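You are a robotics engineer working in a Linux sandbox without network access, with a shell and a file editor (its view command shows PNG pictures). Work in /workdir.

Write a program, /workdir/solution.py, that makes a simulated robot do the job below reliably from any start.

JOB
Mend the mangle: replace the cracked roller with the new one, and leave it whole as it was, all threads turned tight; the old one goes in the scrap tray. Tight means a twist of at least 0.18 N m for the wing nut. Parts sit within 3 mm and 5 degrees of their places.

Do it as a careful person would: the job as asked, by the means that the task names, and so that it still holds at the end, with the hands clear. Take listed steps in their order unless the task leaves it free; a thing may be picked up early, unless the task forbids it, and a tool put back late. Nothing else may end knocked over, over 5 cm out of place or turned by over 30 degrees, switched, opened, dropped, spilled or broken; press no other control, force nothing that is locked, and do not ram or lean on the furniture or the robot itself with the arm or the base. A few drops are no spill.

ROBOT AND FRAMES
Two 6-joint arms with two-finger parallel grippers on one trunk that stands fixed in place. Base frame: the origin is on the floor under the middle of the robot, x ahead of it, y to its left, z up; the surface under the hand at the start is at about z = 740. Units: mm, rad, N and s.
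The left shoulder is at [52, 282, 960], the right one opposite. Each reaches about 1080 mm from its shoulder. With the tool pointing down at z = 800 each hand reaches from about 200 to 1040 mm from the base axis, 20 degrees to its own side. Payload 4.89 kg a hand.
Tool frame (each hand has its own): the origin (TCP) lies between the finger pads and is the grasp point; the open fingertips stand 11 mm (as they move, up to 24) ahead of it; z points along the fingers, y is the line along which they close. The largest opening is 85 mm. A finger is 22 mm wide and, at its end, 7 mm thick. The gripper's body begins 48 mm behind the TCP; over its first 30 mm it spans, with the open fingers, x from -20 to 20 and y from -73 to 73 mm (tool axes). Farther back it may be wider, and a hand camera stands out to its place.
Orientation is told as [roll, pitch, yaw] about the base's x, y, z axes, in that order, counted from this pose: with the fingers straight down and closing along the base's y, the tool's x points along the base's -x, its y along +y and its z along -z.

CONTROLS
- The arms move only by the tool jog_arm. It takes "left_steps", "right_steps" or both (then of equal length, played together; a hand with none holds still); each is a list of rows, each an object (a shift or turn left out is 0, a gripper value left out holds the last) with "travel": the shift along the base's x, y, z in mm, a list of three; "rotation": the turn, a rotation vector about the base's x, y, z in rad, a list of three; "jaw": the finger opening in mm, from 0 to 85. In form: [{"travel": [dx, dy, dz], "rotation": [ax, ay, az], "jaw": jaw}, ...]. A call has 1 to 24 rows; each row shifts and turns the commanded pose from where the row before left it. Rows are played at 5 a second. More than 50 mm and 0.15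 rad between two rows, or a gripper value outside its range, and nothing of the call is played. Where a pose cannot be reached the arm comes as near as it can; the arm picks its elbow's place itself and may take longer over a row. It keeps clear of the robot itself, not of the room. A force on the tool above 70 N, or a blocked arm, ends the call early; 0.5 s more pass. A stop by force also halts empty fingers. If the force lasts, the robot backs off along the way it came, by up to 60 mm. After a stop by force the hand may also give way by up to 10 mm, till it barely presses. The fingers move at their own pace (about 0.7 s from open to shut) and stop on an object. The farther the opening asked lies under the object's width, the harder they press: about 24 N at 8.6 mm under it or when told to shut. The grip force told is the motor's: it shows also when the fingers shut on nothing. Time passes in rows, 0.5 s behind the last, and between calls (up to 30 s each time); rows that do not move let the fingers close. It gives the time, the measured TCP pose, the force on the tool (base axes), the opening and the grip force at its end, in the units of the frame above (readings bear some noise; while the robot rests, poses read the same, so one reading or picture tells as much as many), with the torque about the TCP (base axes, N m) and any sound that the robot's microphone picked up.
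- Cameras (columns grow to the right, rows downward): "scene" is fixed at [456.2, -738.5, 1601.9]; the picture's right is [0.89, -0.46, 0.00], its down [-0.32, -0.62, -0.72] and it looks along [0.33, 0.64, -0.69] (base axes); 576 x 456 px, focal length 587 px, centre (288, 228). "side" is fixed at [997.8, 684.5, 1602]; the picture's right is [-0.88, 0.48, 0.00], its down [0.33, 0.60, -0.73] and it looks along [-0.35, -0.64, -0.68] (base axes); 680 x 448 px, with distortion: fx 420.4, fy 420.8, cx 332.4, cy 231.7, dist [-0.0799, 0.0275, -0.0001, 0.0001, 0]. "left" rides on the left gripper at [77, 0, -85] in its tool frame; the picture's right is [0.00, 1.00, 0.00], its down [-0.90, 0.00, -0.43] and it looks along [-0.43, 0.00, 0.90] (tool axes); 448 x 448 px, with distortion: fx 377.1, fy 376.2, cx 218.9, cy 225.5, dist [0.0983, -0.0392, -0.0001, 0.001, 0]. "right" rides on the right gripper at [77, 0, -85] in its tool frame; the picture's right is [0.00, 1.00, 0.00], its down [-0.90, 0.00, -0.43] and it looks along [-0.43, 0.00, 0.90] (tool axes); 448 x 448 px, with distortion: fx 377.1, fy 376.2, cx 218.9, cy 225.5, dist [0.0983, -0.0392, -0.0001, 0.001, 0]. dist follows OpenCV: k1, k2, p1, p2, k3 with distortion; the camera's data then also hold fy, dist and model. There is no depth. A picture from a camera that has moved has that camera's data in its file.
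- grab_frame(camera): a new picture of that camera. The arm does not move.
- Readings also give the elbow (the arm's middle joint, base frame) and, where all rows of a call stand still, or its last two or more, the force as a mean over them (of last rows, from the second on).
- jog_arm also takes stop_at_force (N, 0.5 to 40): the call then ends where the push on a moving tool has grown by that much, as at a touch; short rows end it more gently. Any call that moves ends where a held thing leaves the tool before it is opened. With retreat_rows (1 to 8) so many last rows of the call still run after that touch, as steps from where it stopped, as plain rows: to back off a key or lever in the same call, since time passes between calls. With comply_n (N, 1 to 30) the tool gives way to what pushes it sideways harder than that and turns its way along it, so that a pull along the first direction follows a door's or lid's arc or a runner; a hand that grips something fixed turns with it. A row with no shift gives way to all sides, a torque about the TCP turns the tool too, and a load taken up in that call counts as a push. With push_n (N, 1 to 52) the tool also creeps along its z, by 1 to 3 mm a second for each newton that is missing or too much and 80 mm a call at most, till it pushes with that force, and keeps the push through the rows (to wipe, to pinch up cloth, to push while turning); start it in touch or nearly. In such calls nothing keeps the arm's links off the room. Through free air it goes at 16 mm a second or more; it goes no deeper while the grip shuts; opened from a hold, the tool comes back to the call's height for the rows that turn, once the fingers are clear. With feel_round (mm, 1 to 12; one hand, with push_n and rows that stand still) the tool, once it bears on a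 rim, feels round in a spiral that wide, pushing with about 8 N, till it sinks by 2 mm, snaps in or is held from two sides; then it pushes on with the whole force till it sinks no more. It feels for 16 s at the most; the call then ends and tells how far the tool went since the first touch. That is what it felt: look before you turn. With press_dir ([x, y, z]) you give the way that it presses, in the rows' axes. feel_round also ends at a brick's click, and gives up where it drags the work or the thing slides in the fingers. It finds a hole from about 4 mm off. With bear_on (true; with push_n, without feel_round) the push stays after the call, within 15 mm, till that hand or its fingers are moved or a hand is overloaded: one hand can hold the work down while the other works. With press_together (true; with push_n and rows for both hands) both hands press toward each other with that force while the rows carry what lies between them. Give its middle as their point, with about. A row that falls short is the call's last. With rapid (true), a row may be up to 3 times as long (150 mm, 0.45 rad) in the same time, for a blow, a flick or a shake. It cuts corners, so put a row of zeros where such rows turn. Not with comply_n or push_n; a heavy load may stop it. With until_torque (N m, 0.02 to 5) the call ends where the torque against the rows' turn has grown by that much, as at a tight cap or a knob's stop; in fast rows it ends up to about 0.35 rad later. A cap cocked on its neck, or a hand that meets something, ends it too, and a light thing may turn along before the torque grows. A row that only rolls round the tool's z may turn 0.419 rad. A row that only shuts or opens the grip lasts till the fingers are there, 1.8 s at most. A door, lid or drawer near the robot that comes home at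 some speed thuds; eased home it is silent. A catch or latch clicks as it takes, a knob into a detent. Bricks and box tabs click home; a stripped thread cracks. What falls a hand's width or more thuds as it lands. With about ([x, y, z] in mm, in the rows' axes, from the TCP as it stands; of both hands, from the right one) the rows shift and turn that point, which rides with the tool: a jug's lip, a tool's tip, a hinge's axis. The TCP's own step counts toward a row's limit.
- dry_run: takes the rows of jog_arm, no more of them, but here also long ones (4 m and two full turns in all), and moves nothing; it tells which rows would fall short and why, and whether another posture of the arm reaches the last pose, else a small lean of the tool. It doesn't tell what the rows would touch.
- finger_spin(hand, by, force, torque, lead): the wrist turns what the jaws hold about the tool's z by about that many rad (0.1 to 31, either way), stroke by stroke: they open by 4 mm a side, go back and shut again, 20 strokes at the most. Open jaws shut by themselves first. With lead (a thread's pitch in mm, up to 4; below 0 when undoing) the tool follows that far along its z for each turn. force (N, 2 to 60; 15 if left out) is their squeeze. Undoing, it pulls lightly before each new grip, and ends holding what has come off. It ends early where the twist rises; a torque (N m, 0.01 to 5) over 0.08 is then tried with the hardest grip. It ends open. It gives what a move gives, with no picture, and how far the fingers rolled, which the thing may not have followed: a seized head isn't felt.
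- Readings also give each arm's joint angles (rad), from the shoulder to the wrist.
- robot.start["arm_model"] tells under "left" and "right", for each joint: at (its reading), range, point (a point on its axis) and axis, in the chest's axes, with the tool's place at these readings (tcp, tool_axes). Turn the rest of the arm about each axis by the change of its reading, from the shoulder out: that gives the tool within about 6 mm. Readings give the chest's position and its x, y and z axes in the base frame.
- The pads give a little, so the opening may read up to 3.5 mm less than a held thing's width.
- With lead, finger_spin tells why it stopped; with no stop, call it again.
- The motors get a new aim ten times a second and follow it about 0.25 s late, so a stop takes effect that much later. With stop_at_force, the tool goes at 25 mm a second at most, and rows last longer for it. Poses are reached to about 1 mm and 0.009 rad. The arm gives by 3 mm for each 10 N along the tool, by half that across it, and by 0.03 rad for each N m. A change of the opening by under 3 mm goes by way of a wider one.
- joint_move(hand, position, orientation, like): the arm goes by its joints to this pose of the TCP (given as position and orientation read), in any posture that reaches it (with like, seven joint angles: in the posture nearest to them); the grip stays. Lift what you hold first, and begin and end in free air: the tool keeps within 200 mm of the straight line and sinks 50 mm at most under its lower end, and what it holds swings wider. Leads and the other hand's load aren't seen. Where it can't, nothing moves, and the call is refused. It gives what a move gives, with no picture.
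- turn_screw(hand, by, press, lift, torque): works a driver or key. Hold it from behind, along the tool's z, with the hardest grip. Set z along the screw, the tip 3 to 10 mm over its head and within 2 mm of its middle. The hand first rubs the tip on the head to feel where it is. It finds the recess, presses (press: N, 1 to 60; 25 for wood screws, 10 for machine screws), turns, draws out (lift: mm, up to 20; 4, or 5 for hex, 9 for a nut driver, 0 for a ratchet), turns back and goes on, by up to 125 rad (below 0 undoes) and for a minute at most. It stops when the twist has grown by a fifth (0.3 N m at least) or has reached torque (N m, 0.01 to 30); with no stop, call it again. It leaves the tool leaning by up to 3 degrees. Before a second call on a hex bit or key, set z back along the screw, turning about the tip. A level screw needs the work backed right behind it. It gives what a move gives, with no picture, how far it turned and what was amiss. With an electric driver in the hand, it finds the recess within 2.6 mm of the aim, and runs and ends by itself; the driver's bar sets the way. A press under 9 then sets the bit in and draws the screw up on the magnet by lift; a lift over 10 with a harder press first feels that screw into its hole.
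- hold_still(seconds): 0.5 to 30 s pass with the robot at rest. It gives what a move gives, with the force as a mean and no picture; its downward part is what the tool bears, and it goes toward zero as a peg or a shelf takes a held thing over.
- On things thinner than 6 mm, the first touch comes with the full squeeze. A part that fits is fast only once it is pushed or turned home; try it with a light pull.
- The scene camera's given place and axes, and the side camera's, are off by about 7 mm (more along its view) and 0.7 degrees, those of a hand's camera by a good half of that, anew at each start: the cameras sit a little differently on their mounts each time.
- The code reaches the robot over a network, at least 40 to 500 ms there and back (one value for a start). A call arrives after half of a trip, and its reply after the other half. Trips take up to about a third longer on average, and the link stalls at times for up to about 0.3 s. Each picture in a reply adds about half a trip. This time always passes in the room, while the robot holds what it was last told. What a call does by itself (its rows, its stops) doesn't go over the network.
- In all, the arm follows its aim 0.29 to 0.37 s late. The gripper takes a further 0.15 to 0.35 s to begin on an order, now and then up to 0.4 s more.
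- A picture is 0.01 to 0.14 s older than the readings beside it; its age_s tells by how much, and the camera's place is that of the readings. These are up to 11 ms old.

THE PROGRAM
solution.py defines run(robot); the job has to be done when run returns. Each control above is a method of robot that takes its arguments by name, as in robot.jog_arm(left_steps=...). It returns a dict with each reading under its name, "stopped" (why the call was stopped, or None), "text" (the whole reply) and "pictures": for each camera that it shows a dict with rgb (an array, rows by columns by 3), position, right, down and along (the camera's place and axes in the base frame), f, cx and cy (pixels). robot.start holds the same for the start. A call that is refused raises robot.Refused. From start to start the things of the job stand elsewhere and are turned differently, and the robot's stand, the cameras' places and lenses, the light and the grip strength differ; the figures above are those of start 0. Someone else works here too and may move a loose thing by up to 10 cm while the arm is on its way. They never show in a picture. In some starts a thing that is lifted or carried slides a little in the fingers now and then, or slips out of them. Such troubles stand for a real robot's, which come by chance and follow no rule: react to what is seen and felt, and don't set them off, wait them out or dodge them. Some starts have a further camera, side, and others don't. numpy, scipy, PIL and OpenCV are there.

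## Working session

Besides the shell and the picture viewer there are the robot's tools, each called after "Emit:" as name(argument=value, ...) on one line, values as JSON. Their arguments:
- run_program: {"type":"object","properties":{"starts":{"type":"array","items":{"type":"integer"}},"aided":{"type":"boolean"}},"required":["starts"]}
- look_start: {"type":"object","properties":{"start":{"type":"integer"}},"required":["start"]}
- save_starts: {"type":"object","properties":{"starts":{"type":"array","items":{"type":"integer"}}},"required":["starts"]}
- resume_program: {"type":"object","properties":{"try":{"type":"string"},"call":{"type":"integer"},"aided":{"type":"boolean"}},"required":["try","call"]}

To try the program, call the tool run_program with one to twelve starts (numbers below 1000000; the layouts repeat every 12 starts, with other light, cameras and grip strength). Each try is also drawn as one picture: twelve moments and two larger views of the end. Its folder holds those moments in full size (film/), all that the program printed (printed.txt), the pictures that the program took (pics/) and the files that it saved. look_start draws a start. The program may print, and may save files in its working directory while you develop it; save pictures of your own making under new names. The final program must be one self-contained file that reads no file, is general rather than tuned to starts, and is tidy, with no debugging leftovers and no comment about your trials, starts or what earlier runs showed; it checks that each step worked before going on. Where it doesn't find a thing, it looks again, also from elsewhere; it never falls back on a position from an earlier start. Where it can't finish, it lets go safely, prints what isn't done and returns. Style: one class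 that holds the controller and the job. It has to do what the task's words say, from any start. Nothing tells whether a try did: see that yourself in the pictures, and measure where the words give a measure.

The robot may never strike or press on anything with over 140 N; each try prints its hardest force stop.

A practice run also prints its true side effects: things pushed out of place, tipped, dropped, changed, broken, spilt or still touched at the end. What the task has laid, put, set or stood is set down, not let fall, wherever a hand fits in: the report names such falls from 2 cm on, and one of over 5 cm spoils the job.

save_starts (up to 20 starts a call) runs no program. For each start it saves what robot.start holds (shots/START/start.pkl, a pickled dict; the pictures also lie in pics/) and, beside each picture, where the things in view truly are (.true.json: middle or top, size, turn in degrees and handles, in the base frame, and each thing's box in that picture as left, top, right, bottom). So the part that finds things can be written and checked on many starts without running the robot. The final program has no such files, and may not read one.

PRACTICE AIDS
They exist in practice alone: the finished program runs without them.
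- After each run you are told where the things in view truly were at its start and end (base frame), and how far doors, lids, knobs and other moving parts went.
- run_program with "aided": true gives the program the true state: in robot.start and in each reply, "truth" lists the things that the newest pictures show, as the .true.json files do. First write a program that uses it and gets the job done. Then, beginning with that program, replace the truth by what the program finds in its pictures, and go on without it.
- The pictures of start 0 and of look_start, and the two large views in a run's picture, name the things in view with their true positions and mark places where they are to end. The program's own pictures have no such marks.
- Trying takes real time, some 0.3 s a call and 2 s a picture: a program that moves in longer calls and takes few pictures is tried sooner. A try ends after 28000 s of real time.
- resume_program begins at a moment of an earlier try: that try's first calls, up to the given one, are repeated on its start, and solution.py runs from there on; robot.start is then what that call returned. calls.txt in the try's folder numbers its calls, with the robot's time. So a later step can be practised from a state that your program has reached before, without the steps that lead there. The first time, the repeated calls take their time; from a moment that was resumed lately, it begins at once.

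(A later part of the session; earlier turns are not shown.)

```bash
            self.travel(hand, home, jaw=85)

    def set_jaw(self, hand, opening):
        self.play(hand, [{"jaw": opening}, {}])

    # ------------------------------------------------------------ looking

    def picture(self, hand):
        picture = self.robot.grab_frame(camera=hand)["pictures"][hand]
        colour = self.table_colours.setdefault(hand, np.median(picture["rgb"][100:300, 60:-60], axis=(0, 1)))
        hands = [(hand_shape(round(self.opening(each))), self.tool(each)) for each in HANDS]
        view = make_view(picture, self.tool(hand) @ self.mounts[hand], colour, hands)
        view.hand, view.tool = hand, self.tool(hand)
        return view

    def look(self, hand, target, heading, pitch, distance, thing=None):
        """A picture of the target, from as near to the wished heading, pitch and distance as can be had."""
        mount, other = self.mounts[hand], OTHER[hand]
        if not self.load(other):
            self.withdraw(other)
        options = []
        for aside, steeper, farther in product((0, -0.4, 0.4, -0.8, 0.8, -1.6, 1.6, 2.6), (0, 0.2, -0.2, 0.45, 0.7),
                                               (0, 40, 80, 130, 190, 260)):
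            pose = turn((heading + aside) * Z) @ turn((angle_between(mount[:3, 2], Z) - pitch - steeper) * Y) @ DOWN
            eye = target - (distance + farther) * (pose @ mount)[:3, 2]
            pose = shift(eye - place_of(pose @ mount)) @ pose
            if np.isfinite(self.strain(hand, pose)) and self.is_charted(pose):
                blocked = any(hidden(shape, transform(inverse(at), [target]), transform(inverse(at), eye))[0]
                              for shape, at in self.others(thing))
                options.append((abs(aside) + 2 * abs(steeper) + farther / 200 + 2 * blocked, pose))
        for _, pose in sorted(options, key=lambda option: option[0])[:40]:
            if (self.is_free(hand, pose, 85, 25)
                    and gap(hand_shape(85, True), pose, hand_shape(85, True), self.tool(other)) > 10
                    and self.can_reach(hand, self.route(hand, self.tool(hand), pose, 85))):
                self.travel(hand, pose, jaw=85)
                return self.picture(hand)
        return None

    def survey(self):
        """Look over the table, find the mangle, and learn from it how the cameras sit."""
        views = []
        for x, y, pitch in ((480, 230, 0.0), (780, 250, 0.45), (650, 0, 0.3), (650, 520, 0.3), (950, 100, 0.7)):
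            looks = [self.look(hand, self.on_table((x, y * SIDE[hand])), 0, pitch, 620) for hand in HANDS]
            views += [view for view in looks if view]
            if len(views) >= 4 and self.find_mangle(views):
                break
        else:
            raise RuntimeError("the mangle was not found")
        close_views = self.calibrate(views)
        self.table = self.mangle[2, 3]
        crank = solid(CRANK, 4)
        self.fixtures = [(solid(FRAME, 5), self.mangle)]
        for thing in (self.old, *self.blocks, self.spring, self.bar, *self.nuts):
            thing.pose = self.seat(thing)
        self.fixtures.append((crank, max(self.mangle, self.mangle @ HALF_TURN,
                                         key=lambda pose: support(crank, pose, close_views, self.others(None)))))
        self.chart(views + close_views)
        for thing in (self.tray, self.new):
            ranked = [hit for view in views for hit in self.rank(
                thing, [view], search(view, thing, [(place_of(self.mangle), 620)]), LYING)]
            thing.pose = max(ranked, key=lambda hit: hit[0])[1] if ranked else None

    def whole_mangle(self):
        parts = (self.old, *self.blocks, self.spring, self.bar)
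        return solid(FRAME + [piece + part.seat for part in parts for piece in part.pieces[:1 if part is self.bar else None]], 6)

    def find_mangle(self, views):
        whole = self.whole_mangle()
        flat_bar = SimpleNamespace(**{**vars(self.bar), "lies": [lie for lie in self.bar.lies if lie[2, 2] > 0.9]})
        found = []
        for view in views:
            for pose in search(view, flat_bar, [(self.on_table((700, 0)) + FRAME_TOP * Z, 530)])[::3]:
                pose = fit(whole, pose @ shift(-self.bar.seat), [view], [], (20, 20, 5, 0.01, 0.01, 0.1))
                found.append((support(whole, pose, [view], []), pose))
        mark, pose = max(found, key=lambda hit: hit[0], default=(0, None))
        if mark > 0.45:
            self.mangle = pose if pose[0, 0] > 0 else pose @ HALF_TURN
        return mark > 0.45

    def calibrate(self, far_views):
        """Fit the mangle's pose and the cameras' mounts to pictures from several sides."""
        whole, views = self.whole_mangle(), []
        heading = np.arctan2(self.mangle[1, 0], self.mangle[0, 0])
        for hand in HANDS:
            side = SIDE[hand]
            for y, z, aside, pitch, distance in ((40, 120, 0, 1.0, 330), (60, 130, -0.8, 0.8, 300),
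                                                 (90, 150, -1.57, 0.5, 260), (60, 150, 1.3, 0.3, 260)):
                views.append(self.look(hand, transform(self.mangle, (0, y * side, z)), heading + aside * side, pitch,
                                       distance))
        views = [view for view in views if view]
        found, rough = [], self.mangle
        random = np.random.default_rng(0)
        for scatter in (0, 1, 1, 1, 1, 1, 1, 1):
            self.mangle = rough @ shift(scatter * random.normal(0, 4, 3))
            self.mounts = {hand: mount @ shift(scatter * random.normal(0, 3, 3))
                           for hand, mount in self.given_mounts.items()}
            for reach in (26, 22, 18, 16, 13, 10, 8, 6, 4, 3, 2, 2):
                self.adjust(whole, far_views + views, reach)
            found.append((min(support(whole, self.mangle, [view], []) for view in views), self.mangle, self.mounts))
            if found[-1][0] > 0.6:
                break
        mark, self.mangle, self.mounts = max(found, key=lambda hit: hit[0])
        if mark < 0.4:
            raise RuntimeError("the pictures of the mangle do not agree")
        for view in far_views + views:
            view.pose = view.tool @ self.mounts[view.hand]
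        return views

    def adjust(self, whole, views, reach):
        """One least-squares step on the mangle's pose and both mounts."""
        level = shift(self.on_table(place_of(self.mangle))) @ turn(np.arctan2(self.mangle[1, 0], self.mangle[0, 0]) * Z)
        stiffness = 1 / np.square((50, 50, 1, 1e-4, 1e-4, 0.1) + 2 * (1, 1, 1, 0.002, 0.002, 0.002))
        strayed = [twist_between(level, self.mangle)] + [twist_between(self.given_mounts[hand], self.mounts[hand])
                                                         for hand in HANDS]
        matrix, pull = np.diag(stiffness), -stiffness * np.concatenate(strayed)
        for view in views:
            view.pose = view.tool @ self.mounts[view.hand]
            points, offsets, weights, gradients = edge_terms(view, whole, self.mangle, [], reach)
            rows = np.hstack([twist_rows(self.mangle, points, gradients)]
                             + [-twist_rows(view.pose, points, gradients) * (hand == view.hand) for hand in HANDS])
            matrix += (rows.T * weights) @ rows / reach ** 2
            pull += (rows.T * weights) @ offsets / reach ** 2
        steps = np.linalg.solve(matrix, pull).reshape(3, 6)
        self.mangle = twisted(self.mangle, steps[0])
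        self.mounts = {hand: twisted(self.mounts[hand], step) for hand, step in zip(HANDS, steps[1:])}

    def chart(self, views):
        """Map where the table is bare, and how far each place is from anything unknown."""
        points = np.dstack([GRID, np.full(self.bare.shape, self.table)])
        for view in views:
            plain = (likeness(view.image, TABLE) > 0.5) & (np.max(edge_maps(view.image), axis=0) < 0.45)
            plain = cv2.erode((plain & (view.masked == 0)).astype(np.uint8), np.ones((7, 7)))
            self.bare |= sample(plain, project(view, points)) > 0
        by_mangle = (np.abs(transform(inverse(self.mangle), points)[..., :2]) < (130, 230)).all(axis=-1)
        self.headroom = CELL * cv2.distanceTransform((self.bare | by_mangle).astype(np.uint8), cv2.DIST_L2, 3)

    def rank(self, thing, views, starts, slack):
        """Fit the thing from each start: (support, pose), best first, without what clashes with known things."""
        others, ranked = self.others(thing), []
        for start in starts:
            pose = fit(thing.shape, start, views, others, slack)
            mark = support(thing.shape, pose, views, others, thing.colour)
            if mark > 0.3 and self.clearance(thing.shape, pose, thing) > -5:
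                ranked.append((mark, pose))
        return sorted(ranked, key=lambda hit: -hit[0])

    def perches(self, thing):
        """Poses that a part may take over its seat: home, or caught at one end or both."""
        if thing.seat is None:
            return []
        seat = self.seat(thing)
        if thing.shape.radius < 50:
            heights, yaws = ((0, 7), range(0, 180, 20)) if thing.pieces is NUT else ((0, 25, 48), (0,))
            return [raised(seat, height) @ turn(np.radians(yaw) * Z) for height in heights for yaw in yaws]
        heights = (0, 30, 55, 80) if thing.pieces is ROLLER else (0, 13, 26)
        return [raised(seat, (a + b) / 2) @ turn((a - b) / 224 * X) for a in heights for b in heights]

    def inspect(self, thing, spot, expected, aside):
        """Look for the thing around a spot, and make sure of a find from a second side."""
        hand = self.nearer_hand(spot)
        distance = 270 if thing.shape.radius < 50 else 350
        aloft = spot[2] > self.table + 60
        heading = aside + (-0.6 * SIDE[hand] if aloft else self.bearing(hand, spot))
        view = self.look(hand, spot, heading, 0.6 if aloft else 0.3, distance + 70 * (expected is None), thing)
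        if view is None:
            return False
        if expected is not None:
            for mark, pose in self.rank(thing, [view], [expected], LYING):
                if mark > SEEN + 0.12 and apart(thing, pose, expected) < (2.5 if aloft else 8):
                    thing.pose, thing.views = pose, [view]
                    return True
        areas, starts = [(self.on_table(spot), 170)], []
        if length(spot[:2] - self.mangle[:2, 3]) < 250:
            top = FRAME_TOP + (16 if thing.pieces is NUT else 0)
            levels = (top,) if thing.shape.radius < 50 else (FRAME_TOP - 50, FRAME_TOP, STUD_TOP)
            areas += [(transform(self.mangle, (0, y, level)), 40) for level in levels
                      for y in ((-95, 0, 95) if thing.shape.radius < 50 else (0,))]
            starts = self.perches(thing)
        ranked = self.rank(thing, [view], starts + search(view, thing, areas), (10, 10, 3, 0.1, 0.1, 0.3))
        for _ in range(2):
            if not ranked or ranked[0][0] < SEEN - 0.08:
                break
            place = place_of(ranked[0][1])
            near = [(mark, pose) for mark, pose in ranked if length(place_of(pose) - place) < 25]
            ranked = [(mark, pose) for mark, pose in ranked if length(place_of(pose) - place) >= 25]
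            ray = place - place_of(view.pose)
            second = self.look(hand, place, heading - 1.1 * SIDE[hand], 0.6, distance - 30, thing)
            if second is None:
                continue
            starts = [shift(ray / ray[2] * up) @ pose for pose in distinct(thing, near, 4) for up in (0, 10, 20)]
            starts += distinct(thing, sweep(second, thing, self.on_table(place), 16 * thing.cell), 4)
            for mark, pose in self.rank(thing, [view, second], starts, LOOSE)[:1]:
                if mark > SEEN:
                    thing.pose, thing.views = pose, [view, second]
                    return True
        return False

    def locate(self, thing):
        """Find the thing where it was last known, or else ever farther from there."""
        last = self.mangle if thing.pose is None else thing.pose
        thing.pose = None
        resting = self.clearance(thing.shape, last, thing) < 6
        below = self.on_table(place_of(last)) + 10 * Z
        steps = sorted(product(range(-3, 4), repeat=2), key=lambda step: (np.hypot(*step), step[0]))
        spots = [below + 190 * (u * X + v * Y) for u, v in steps]
        spots = [spot for spot in spots if spot[0] > 200 and length(spot - self.bases[self.nearer_hand(spot)]) < 1080]
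        looks = [(place_of(last), last, 0)] * int(resting)
        looks += [(spot, None, aside) for chosen, aside in ((spots[:1], 0), (spots[:1], 1.5), (spots[:1], -1.5),
                                                            (spots[1:9], 0), (spots[:5], 2.4), (spots[9:], 0))
                  for spot in chosen]
        if not any(self.inspect(thing, *look) for look in looks):
            raise RuntimeError(f"the {thing.name} was not found")
        if thing.pieces is ROLLER:
            thing.pose = thing.pose @ turn(np.arctan2(thing.pose[2, 0], thing.pose[2, 2]) * Y)
        if thing.pose[:3, 1] @ last[:3, 1] < 0:
            thing.pose = thing.pose @ HALF_TURN

    def confirm(self, hand, thing):
        """From close by, make sure that the thing still lies where it was found, and sharpen its pose."""
        view, others = self.picture(hand), self.others(thing)
        thing.views.append(view)
        pose = fit(thing.shape, thing.pose, thing.views, others, (3, 3, 2, 0.05, 0.05, 0.1))
        if support(thing.shape, pose, [view], others, thing.colour, partly=True) < 0.4:
            raise Setback(f"the {thing.name} is no longer where it was")
        thing.pose = pose

    def watch(self, hand, target, thing):
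        """A picture by the other hand of what this one is working on."""
        view = self.look(OTHER[hand], target, 0.75 * SIDE[hand], 1.05, 340, thing)
        return [view] if view else []

    def measure_load(self, thing):
        """See how the thing really lies in the fingers."""
        hand, others = thing.hand, self.others(thing)
        views = self.watch(hand, place_of(thing.pose), thing) + [self.picture(hand)]
        pads = self.tool(hand)
        pads[:3, 3] = transform(thing.pose, thing.grip.point)
        slack = (6, 0.3, 6, 0.01, 0.2, 0.01)
        reach = thing.shape.radius
        found = []
        for slide, sink, tip in product((0, -0.12, 0.12, -0.24, 0.24), (0, 6), (0, -0.12, 0.12, -0.3, 0.3)):
            frame = pads @ shift((slide * reach, 0, sink)) @ turn(tip * Y)
            pose = fit(thing.shape, frame @ inverse(pads) @ thing.pose, views, others, slack, frame,
                       (10, 7, 5, 4, 3, 2, 2))
            found.append((support(thing.shape, pose, views, others, thing.colour, partly=True), pose))
            if found[-1][0] > 0.68:
                break
        mark, pose = max(found, key=lambda hit: hit[0])
        if mark < 0.4:
            raise Setback(f"the {thing.name} is not well in the fingers")
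        thing.pose, thing.in_hand = pose, inverse(self.tool(hand)) @ pose

    # ------------------------------------------------------------ picking and placing

    def parking_spots(self, thing, wish):
        """(cost, point) of bare places on the table with room for the thing, near the wished one."""
        bare = self.bare.astype(np.uint8)
        for shape, pose in self.others(thing):
            cells = (transform(pose, shape.corners)[:, :2] - GRID[0, 0]) / CELL
            cv2.fillConvexPoly(bare, cv2.convexHull(cells[:, ::-1].round().astype(np.int32)), 0)
        room = CELL * cv2.distanceTransform(bare, cv2.DIST_L2, 3)
        room = np.min([np.roll(room, (self.mangle[:2, 1] * along / CELL).round().astype(int), (0, 1))
                       for along in np.linspace(-1, 1, 5) * (thing.shape.radius - 20)], axis=0)
        costs = length(GRID - wish[:2]) / 150 + np.square(np.maximum(0, 130 - room) / 50)
        costs[room < 50] = np.inf
        spots = []
        while len(spots) < 5 and np.isfinite(costs.min()):
            cell = np.unravel_index(costs.argmin(), costs.shape)
            spots.append((costs[cell], self.on_table(GRID[cell])))
            costs[length(GRID - GRID[cell]) < 90] = np.inf
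        return spots

    def table_goals(self, thing, ups, wish=None):
        """(cost, pose) of the thing lying on a free place, with one of its (cost, direction) ups upward."""
        wish = transform(self.mangle, (*thing.parking, 0)) if wish is None else wish
        goals = []
        for (cost, spot), (extra, up) in product(self.parking_spots(thing, wish), ups):
            lie = turn(PI * Y) if up[2] < -0.99 else turn(swing(up, Z))
            for yaw in range(0, 360, 30 if thing.shape.radius < 50 else 180):
                pose = self.mangle @ turn(np.radians(yaw) * Z) @ lie
                pose[:3, 3] = spot - lowest(thing.shape, lie) * Z
                goals.append((cost + extra, pose))
        return goals

    def same_way_up(self, thing):
        """Of the directions that can point up when the thing lies, the one that is nearest to it now."""
        ups = [side[:3, :3] @ lie[2, :3] for lie in thing.lies for side in (np.eye(4), HALF_TURN)]
        return max(ups, key=lambda up: up @ thing.pose[2, :3])

    def plan(self, thing, goals, grips):
        """The easiest (hand, grip, goal) that takes the thing to one of the (cost, pose) goals, or None."""
        if thing.pieces is ROLLER:
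            goals = [(cost, goal @ roll) for cost, goal in goals for roll in ROLLS]
        options = []
        for hand, grip in product([thing.hand] if thing.hand else HANDS, grips):
            take = thing.pose @ grip.pose
            cost = 0 if thing.hand else self.strain(hand, take) + grip.cost + sum(
                np.exp(-length(place_of(take) - place_of(miss)) / 10 - length(rotation_between(take, miss)))
                for miss in thing.misses)
            for extra, goal in goals if np.isfinite(cost) else ():
                total = cost + extra + self.strain(hand, goal @ grip.pose)
                if np.isfinite(total):
                    options.append((total + 0.05 * np.abs(goal - thing.pose)[:3, :3].sum(), hand, grip, goal))
        verdicts = {}

        def works(hand, grip, pose):
            key = (hand, id(grip), id(pose))
            if key not in verdicts:
                tool, shape = pose @ grip.pose, hand_shape(grip.opening, True)
                ahead = backed(tool, RUN_IN)
                above = raised(ahead, max(0, self.table + HIGH - ahead[2, 3]))
                verdicts[key] = (self.clearance(hand_shape(grip.width, True), tool, thing) > 0.3
                                 and all(self.clearance(shape, step, thing) > 0.3 + min(k, 4)
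                                         for k, step in enumerate(self.path(hand, [tool, ahead, above], 20)))
                                 and self.can_reach(hand, [above, ahead, tool]))
            return verdicts[key]

        for _, hand, grip, goal in sorted(options, key=lambda option: option[0])[:6000]:
            self.withdraw(OTHER[hand])
            if (thing.hand or works(hand, grip, thing.pose)) and works(hand, grip, goal):
                return hand, grip, goal
        return None

    def grasp(self, hand, thing, grip):
        self.travel(hand, backed(thing.pose @ grip.pose, RUN_IN), jaw=grip.opening)
        self.confirm(hand, thing)
        self.settle(hand, backed(thing.pose @ grip.pose, RUN_IN - 10))
        try:
            self.move(hand, thing.pose @ grip.pose, guard=5)
            self.confirm(hand, thing)
            target = thing.pose @ grip.pose
            thing.misses.append(target)
            if length(place_of(self.tool(hand)) - place_of(target)) > 1:
                self.move(hand, target, guard=5)
            if length(place_of(self.tool(hand)) - place_of(target)) > 4:
                raise Setback(f"something is in the way at the {thing.name}")
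            self.set_jaw(hand, 0)
            if abs(self.opening(hand) - grip.width) > 4:
                raise Setback(f"the grip on the {thing.name} missed")
        except Setback:
            self.release(hand, grip.opening)
            raise
        thing.misses.pop()
        thing.hand, thing.grip, thing.in_hand = hand, grip, inverse(grip.pose)

    def release(self, hand, opening):
        thing = self.load(hand)
        if thing:
            thing.hand = None
        self.set_jaw(hand, opening)
        self.move(hand, backed(self.tool(hand), RUN_IN), step=15)

    def lift(self, thing):
        """Draw the thing gently out of whatever it lies in or on."""
        hand, tool = thing.hand, self.tool(thing.hand)
        snug = min(0, self.clearance(thing.shape, thing.pose, thing)) - 1.5
        for way in (Z, -tool[:3, 2]):
            room = [self.clearance(thing.shape, shift(way * far) @ thing.pose, thing) for far in range(8, 200, 8)]
            if min(room) > snug:
                break
        else:
            way = Z
        far = 8 * max([k + 2 for k, free in enumerate(room) if free < 6], default=1)
        for force in (12, 16, 20):
            if self.move(hand, shift(way * far) @ tool, guard=force):
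                return
        self.move(hand, tool, guard=6)
        self.release(hand, thing.grip.opening)
        raise Setback(f"the {thing.name} does not come free")

    def set_down(self, thing, goal):
        hand = thing.hand
        self.travel(hand, raised(goal, 22) @ inverse(thing.in_hand))
        self.move(hand, raised(self.tool(hand), -34), guard=5)
        self.release(hand, thing.grip.opening)

    def shift_to(self, thing, goals):
        """Take the thing to the best of the goals on the table; False if none can be reached."""
        plan = self.plan(thing, goals, thing.all_grips)
        if plan:
            hand, grip, goal = plan
            self.grasp(hand, thing, grip)
            if self.is_on_stud(thing):
                self.unscrew(thing)
            self.lift(thing)
            self.set_down(thing, goal)
        return bool(plan)

    def put_aside(self, thing):
        """Lay a held thing on the table."""
        grip = SimpleNamespace(**{**vars(thing.grip), "pose": inverse(thing.in_hand)})
        goals = self.table_goals(thing, [(0, self.same_way_up(thing))], place_of(thing.pose))
        plan = self.plan(thing, [(cost, raised(goal, 15)) for cost, goal in goals], [grip])
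        hand = thing.hand
        if plan:
            self.travel(hand, raised(plan[2], 25) @ grip.pose)
        self.move(hand, raised(self.tool(hand), self.table - self.tool(hand)[2, 3]), guard=5)
        self.release(hand, grip.opening)

    def lower_into_seat(self, thing, goal):
        """Hold the thing over its seat, line it up by sight and lower it till it bears."""
        hand = thing.hand
        hover = self.table + STUD_TOP + 14 - lowest(thing.shape, goal)
        self.travel(hand, raised(goal, hover) @ inverse(thing.in_hand))
        for nudge in ((0, 0), (0, 0), (1, 0), (-1, 0), (0, 1), (0, -1)):
            self.measure_load(thing)
            aim = shift((*nudge, 0)) @ goal @ inverse(thing.in_hand)
            if self.clearance(hand_shape(thing.grip.width, True), aim, thing) < -1:
                raise Setback(f"the {thing.name} lies askew in the fingers")
            self.settle(hand, raised(aim, hover - 8))
            for force in (5, 9):
                self.move(hand, raised(aim, -4), guard=force)
                if thing.pose[2, 3] < goal[2, 3] + 1.8:
                    return
            self.lift(thing)
            self.move(hand, raised(aim, hover))
        raise Setback(f"the {thing.name} does not go into its seat")

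    # ------------------------------------------------------------ the wing nuts

    def is_on_stud(self, thing):
        if thing.pieces is not NUT:
            return False
        offset = place_of(thing.pose) - place_of(self.seat(thing))
        return length(offset[:2]) < 3 and abs(offset[2]) < 12 and thing.pose[2, 2] > 0.9

    def roll_rows(self, hand, yaw, point, step):
        """Rows that roll the upright tool to a yaw while it goes to the point."""
        angle = yaw - self.yaw_and_tilt(hand, self.tool(hand))[0]
        count = int(abs(angle) / step) + 1
        travel = (point - place_of(self.tool(hand))) / count
        return [{"rotation": [0, 0, angle / count], "travel": travel.tolist()}] * count

    def regrip(self, hand, yaw, point):
        """Let go of the nut, roll back clear of its wings and take its hub again."""
        self.set_jaw(hand, 48)
        self.play(hand, self.roll_rows(hand, yaw, point, 0.4))
        self.settle(hand, shift(point) @ turn(yaw * Z) @ DOWN)
        self.set_jaw(hand, 0)
        if abs(self.opening(hand) - 16) > 4:
            self.release(hand, 48)
            raise Setback("the grip on the wing nut missed")

    def unscrew(self, nut):
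        """Turn the held nut up its stud by half turns, till a light pull finds it free."""
        hand, nut.hand = nut.hand, None
        point = np.append(self.seat(nut)[:2, 3], self.tool(hand)[2, 3])
        middle = self.bearing(hand, point)
        nut.tight = False
        for _ in range(24):
            point[2] += PITCH * (middle + PI / 2 - self.yaw_and_tilt(hand, self.tool(hand))[0]) / (2 * PI)
            self.play(hand, self.roll_rows(hand, middle + PI / 2, point, 0.4))
            nut.pose = self.tool(hand) @ nut.in_hand
            if nut.pose[2, 3] > self.seat(nut)[2, 3] + 4 and self.move(hand, raised(self.tool(hand), 7), guard=4):
                nut.hand = hand
                self.follow_load(nut)
                return
            self.regrip(hand, middle - PI / 2, point)
        self.release(hand, 48)
        raise Setback("the wing nut does not come off")

    def twist(self, hand):
        """The steady twist against tightening, as a mean of a few readings."""
        readings = []
        for _ in range(3):
            self.state = self.robot.hold_still(seconds=0.5)
            readings.append(self.state[hand + "_moment"][2])
        return np.mean(readings)

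    def screw_down(self, nut):
        """Turn the held nut down its stud by half turns, slowly near the end, till it is tight."""
        hand, nut.hand = nut.hand, None
        home = place_of(self.seat(nut) @ nut.grip.pose)
        middle = self.bearing(hand, home)
        height = nut.pose[2, 3] - self.seat(nut)[2, 3]
        yaw = self.yaw_and_tilt(hand, self.tool(hand))[0]
        for _ in range(24):
            self.regrip(hand, yaw, home + max(0, height) * Z)
            height -= PITCH * (yaw - middle + PI / 2) / (2 * PI)
            rows = self.roll_rows(hand, middle - PI / 2, home + max(0, height) * Z, 0.4 if height > 1.2 else 0.13)
            if not self.play(hand, rows, until_torque=0.6 * TIGHT):
                for _ in range(16):
                    nut.tight = self.twist(hand) > TIGHT
                    if nut.tight:
                        break
                    self.play(hand, [{"rotation": [0, 0, -0.05]}])
            if nut.tight:
                break
            yaw = middle + PI / 2 if self.state["stopped"] is None and _ < 0 else self.yaw_and_tilt(hand, self.tool(hand))[0] + PI
        nut.pose = self.tool(hand) @ inverse(nut.grip.pose)
        self.release(hand, 48)

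    # ------------------------------------------------------------ the job

    def is_off(self, thing):
        """Whether the thing lies clear of the mangle."""
        local = transform(inverse(self.mangle) @ thing.pose, thing.shape.points)
        return local[:, 2].max() < 70 and not (np.abs(local[:, :2]) < (30, 125)).all(axis=1).any()

    def is_scrapped(self, thing):
        ends = transform(inverse(self.tray.pose) @ thing.pose, [126 * Y, -126 * Y])
        return (np.abs(ends) < (32, 143, 32)).all()

    def is_seated(self, thing):
        seat = self.seat(thing)
        if thing.pieces is NUT:
            return thing.tight and length(place_of(thing.pose) - place_of(seat)) < 2
        return length(place_of(thing.pose) - place_of(seat)) < 2.8 and apart(thing, thing.pose, seat) < 4

    def take_off(self, thing):
        if not self.shift_to(thing, self.table_goals(thing, [(0, Z), (1, self.same_way_up(thing))])):
            raise Setback(f"there is no way to take hold of the {thing.name}")

    def scrap(self, thing):
        self.locate(self.tray)
        bed = self.tray.pose @ shift(25 * Z)
        plan = self.plan(thing, [(0, bed), (0, bed @ HALF_TURN)], thing.all_grips)
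        if not plan:
            self.shift_to(thing, self.table_goals(thing, [(0, Z)], place_of(self.tray.pose) - 250 * X))
            return
        hand, grip, goal = plan
        self.grasp(hand, thing, grip)
        self.lift(thing)
        self.set_down(thing, goal)
        self.locate(self.tray)

    def put_in(self, thing):
        """Fit the part, or else bring it a step nearer to a pose from which it can be fitted."""
        is_nut = thing.pieces is NUT
        if is_nut and thing.tight:
            self.take_off(thing)
            return
        seat = raised(self.seat(thing), 6 if is_nut else 0)
        goals = [(0, seat @ turn(np.radians(yaw) * Z)) for yaw in range(0, 360, 90 if is_nut else 180)]
        plan = self.plan(thing, goals, thing.fitting_grips)
        if not plan:
            self.set_upright(thing)
            return
        hand, grip, goal = plan
        self.grasp(hand, thing, grip)
        if not self.is_on_stud(thing):
            self.lift(thing)
            self.lower_into_seat(thing, goal)
        if is_nut:
            self.withdraw(OTHER[hand])
            self.screw_down(thing)
        else:
            self.release(hand, grip.opening)

    def set_upright(self, thing):
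        now = self.same_way_up(thing)
        sides = [(0, up) for up in (X, -X)] if now[2] < -0.9 else []
        if not any(self.shift_to(thing, self.table_goals(thing, ups)) for ups in ([(0, Z)], sides, [(0, now)])):
            raise Setback(f"there is no way to take hold of the {thing.name}")

    def recover(self):
        """After a setback, lay down what the hands still hold."""
        for _, hand in product(range(3), HANDS):
            thing = self.load(hand)
            try:
                if thing:
                    thing.grip = SimpleNamespace(**{**vars(thing.grip), "width": round(self.opening(hand))})
                    self.put_aside(thing)
            except Setback as setback:
                print(f"Setback: {setback}.")

    def see_to(self, thing, step, is_done):
        """Look at the thing and work on it, till it is seen to be done."""
        for _ in range(14):
            try:
                self.locate(thing)
                if is_done(thing):
                    return
                step(thing)
            except Setback as setback:
                print(f"Setback: {setback}.")
                self.recover()
        raise RuntimeError(f"the {thing.name} would not go where it should")

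    def mend(self):
        upper_parts = [*self.blocks, self.spring, self.bar, *self.nuts]
        steps = [(f"take off the {part.name}", part, self.take_off, self.is_off) for part in upper_parts[::-1]]
        steps += [("put the cracked roller in the scrap tray", self.old, self.scrap, self.is_scrapped)]
        steps += [(f"fit the {part.name}", part, self.put_in, self.is_seated) for part in [self.new] + upper_parts]
        try:
            self.survey()
            while steps:
                self.see_to(*steps[0][1:])
                steps.pop(0)
            print("The mangle is mended.")
        except (RuntimeError, Setback, self.robot.Refused) as reason:
            print(f"Stopped: {reason}. Not done: {'; '.join(step[0] for step in steps)}.")
            self.recover()
        for hand in HANDS:
            self.withdraw(hand)


def run(robot):
    MangleMender(robot).mend()
E
python - <<'E'
p='/workdir/src/c_vis.py'; s=open(p).read()
s=s.replace("def support(shape, pose, views, screens, colour=None):","def support(shape, pose, views, screens, colour=None, partly=False):")
s=s.replace("if seen.sum() < max(8, 0.15 * len(seen)):","if seen.sum() < (8 if partly else max(8, 0.15 * len(seen))):")
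s=s.replace("    return np.exp(np.average(np.log(np.add(marks, 0.01)), weights=shares)) * min(1, 0.4 + 1.5 * sum(shares))","    shown = 1 if partly else min(1, 0.4 + 1.5 * sum(shares))\n    return shown * np.exp(np.average(np.log(np.add(marks, 0.01)), weights=shares))")
open(p,'w').write(s)
p='/workdir/src/d_job.py'; s=open(p).read()
s=s.replace('''            yaw = middle + PI / 2 if self.state["stopped"] is None and _ < 0 else self.yaw_and_tilt(hand, self.tool(hand))[0] + PI
''','').replace('''        yaw = self.yaw_and_tilt(hand, self.tool(hand))[0]
        for _ in range(24):
''','''        for _ in range(24):
            yaw = middle + 0.3 + wrap(self.yaw_and_tilt(hand, self.tool(hand))[0] - middle - 0.3, PI)
''')
open(p,'w').write(s)
import pickle
d=pickle.load(open('/workdir/shots/0/start.pkl','rb')); print(list(d.keys()), d['arm_model']['right']['point'][0])
E
cat > dev/hook.py <<'E'


# ================= practice hook (not part of the final file)
import pickle, time, sys, traceback
_T0 = time.process_time()
def _log(*a):
    with open('log.txt', 'a') as f: print(*a, file=f)
def _p(T): return None if T is None else f"{np.round(T[:3,3],1).tolist()} yaw{np.degrees(np.arctan2(T[1,1],T[0,1])):.1f} tilt{np.degrees(np.arccos(np.clip(T[2,2],-1,1))):.1f}"
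class _Spy:
    def __init__(s, r):
        s.r = r; s.start = r.start; s.Refused = r.Refused; s.n = 0; s.pics = 0; s.truth = []; s.clock = 0; s.rec = open('rec.pkl', 'wb'); pickle.dump(dict(r.start), s.rec)
    def __getattr__(s, name):
        def call(**kw):
            try: out = getattr(s.r, name)(**kw)
            except s.Refused as e:
                s.n += 1; _log('   REFUSED', name, str(e)[:200]); pickle.dump((name, kw, str(e)), s.rec); raise
            s.n += 1; pickle.dump((name, kw, dict(out)), s.rec); s.rec.flush()
            s.clock = out.get('clock', s.clock)
            if name == 'grab_frame': s.pics += 1; s.truth = out.get('truth') or []
            if name == 'dry_run':
                if 'every row' not in out['text']: _log('      dry', out['text'][:150].replace('\n', ' '))
            elif name != 'grab_frame':
                heard = [l for l in out['text'].split('\n') if l.startswith('heard')]
                h = 'right' if 'right_steps' in kw else 'left'
                if heard or out['stopped']: _log('      stop', s.n, h, (out['stopped'] or '')[:90], heard, out[h + '_position'], 'op', out[h + '_opening'], 'F', out[h + '_wrist_force'])
            return out
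        return call
def _wrap(name):
    f = getattr(MangleMender, name)
    def g(self, *a, **k):
        th = next((x for x in a if isinstance(x, SimpleNamespace) and hasattr(x, 'seat')), None); r = self.robot
        tag = lambda: f"{r.clock:.0f}s c{r.n} p{r.pics} cpu{time.process_time()-_T0:.0f} {name} {th.name if th else ''}"
        if name == 'see_to': _log('==', tag(), a[1].__name__)
        try: out = f(self, *a, **k)
        except Setback as e:
            if not hasattr(e, 'seen'): e.seen = 1; _log('  SETBACK', tag(), e)
            raise
        if name == 'rank': _log('      rank', f'p{r.pics}', len(a[1]), [(round(float(m), 2), np.round(p[:3, 3]).astype(int).tolist(), round(np.degrees(np.arccos(np.clip(p[2, 2], -1, 1))))) for m, p in out[:3]])
        elif name == 'twist': _log('      twist', round(out, 3))
        elif name == 'plan': _log('   ', tag(), out and (out[0], out[1].width, _p(th.pose @ out[1].pose), '->', _p(out[2] @ out[1].pose)))
        elif name in ('calibrate', 'find_mangle', 'survey'): _log('   ', tag(), _p(self.mangle), np.round(_S[-8:], 2).tolist())
        elif name != 'see_to':
            t = ''
            if name in ('locate', 'confirm', 'measure_load'):
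                c = [x for x in r.truth if x['name'] == th.name]
                if c:
                    x = min(c, key=lambda x: length(np.array(x['centre']) - th.pose[:3, 3])); t = f"err {np.round(th.pose[:3,3]-x['centre'],1).tolist()} true yaw{x['yaw']} tilt{x['tilt']}"
                t += f' sup {_S[-1]:.2f}'
            _log('   ', tag(), _p(th.pose), t)
        return out
    setattr(MangleMender, name, g)
for _n in 'see_to rank twist plan calibrate find_mangle survey locate confirm measure_load grasp lift set_down put_aside lower_into_seat unscrew screw_down hand_over'.split():
    if hasattr(MangleMender, _n): _wrap(_n)
_S = []; _support = support
def support(*a, **k):
    _S.append(float(_support(*a, **k))); return _S[-1]
def run(robot):
    spy = _Spy(robot); job = MangleMender(spy)
    try: job.mend()
    except Exception: _log(traceback.format_exc()); print('CRASH')
    _log('END', spy.clock, spy.n, spy.pics, time.process_time() - _T0)
E
cat > dev/mk.sh <<'E'
#!/bin/bash
cd /workdir; cat src/a_geom.py src/b_parts.py src/c_vis.py src/d_job.py "$@" > solution.py; python -c "
import time;t=time.time();exec(open('solution.py').read());print('ok',round(time.time()-t,1))"
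E
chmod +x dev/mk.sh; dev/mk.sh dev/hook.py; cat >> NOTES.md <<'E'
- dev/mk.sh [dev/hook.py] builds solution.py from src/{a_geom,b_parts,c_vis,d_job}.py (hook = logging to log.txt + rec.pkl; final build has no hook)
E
```

```text
['stopped', 'text', 'clock', 'left_position', 'left_orientation', 'left_wrist_force', 'left_moment', 'left_opening', 'left_grip_force', 'left_joint angles', 'left_elbow', 'right_position', 'right_orientation', 'right_wrist_force', 'right_moment', 'right_opening', 'right_grip_force', 'right_joint angles', 'right_elbow', 'chest position', 'chest axes', 'pictures', 'arm_model'] [60.0, -420.0, 0.0]
ok 1.6
```

```bash
cd /workdir; ls; wc -l src/*.py dev/hook.py; cat dev/mk.sh
```

```text
dev
pics
runs
shots
solution.py
src
start0
tmp
  153 src/a_geom.py
  113 src/b_parts.py
  249 src/c_vis.py
  816 src/d_job.py
   61 dev/hook.py
 1392 total
#!/bin/bash
cd /workdir; cat src/a_geom.py src/b_parts.py src/c_vis.py src/d_job.py "$@" > solution.py; python -c "
import time;t=time.time();exec(open('solution.py').read());print('ok',round(time.time()-t,1))"
```

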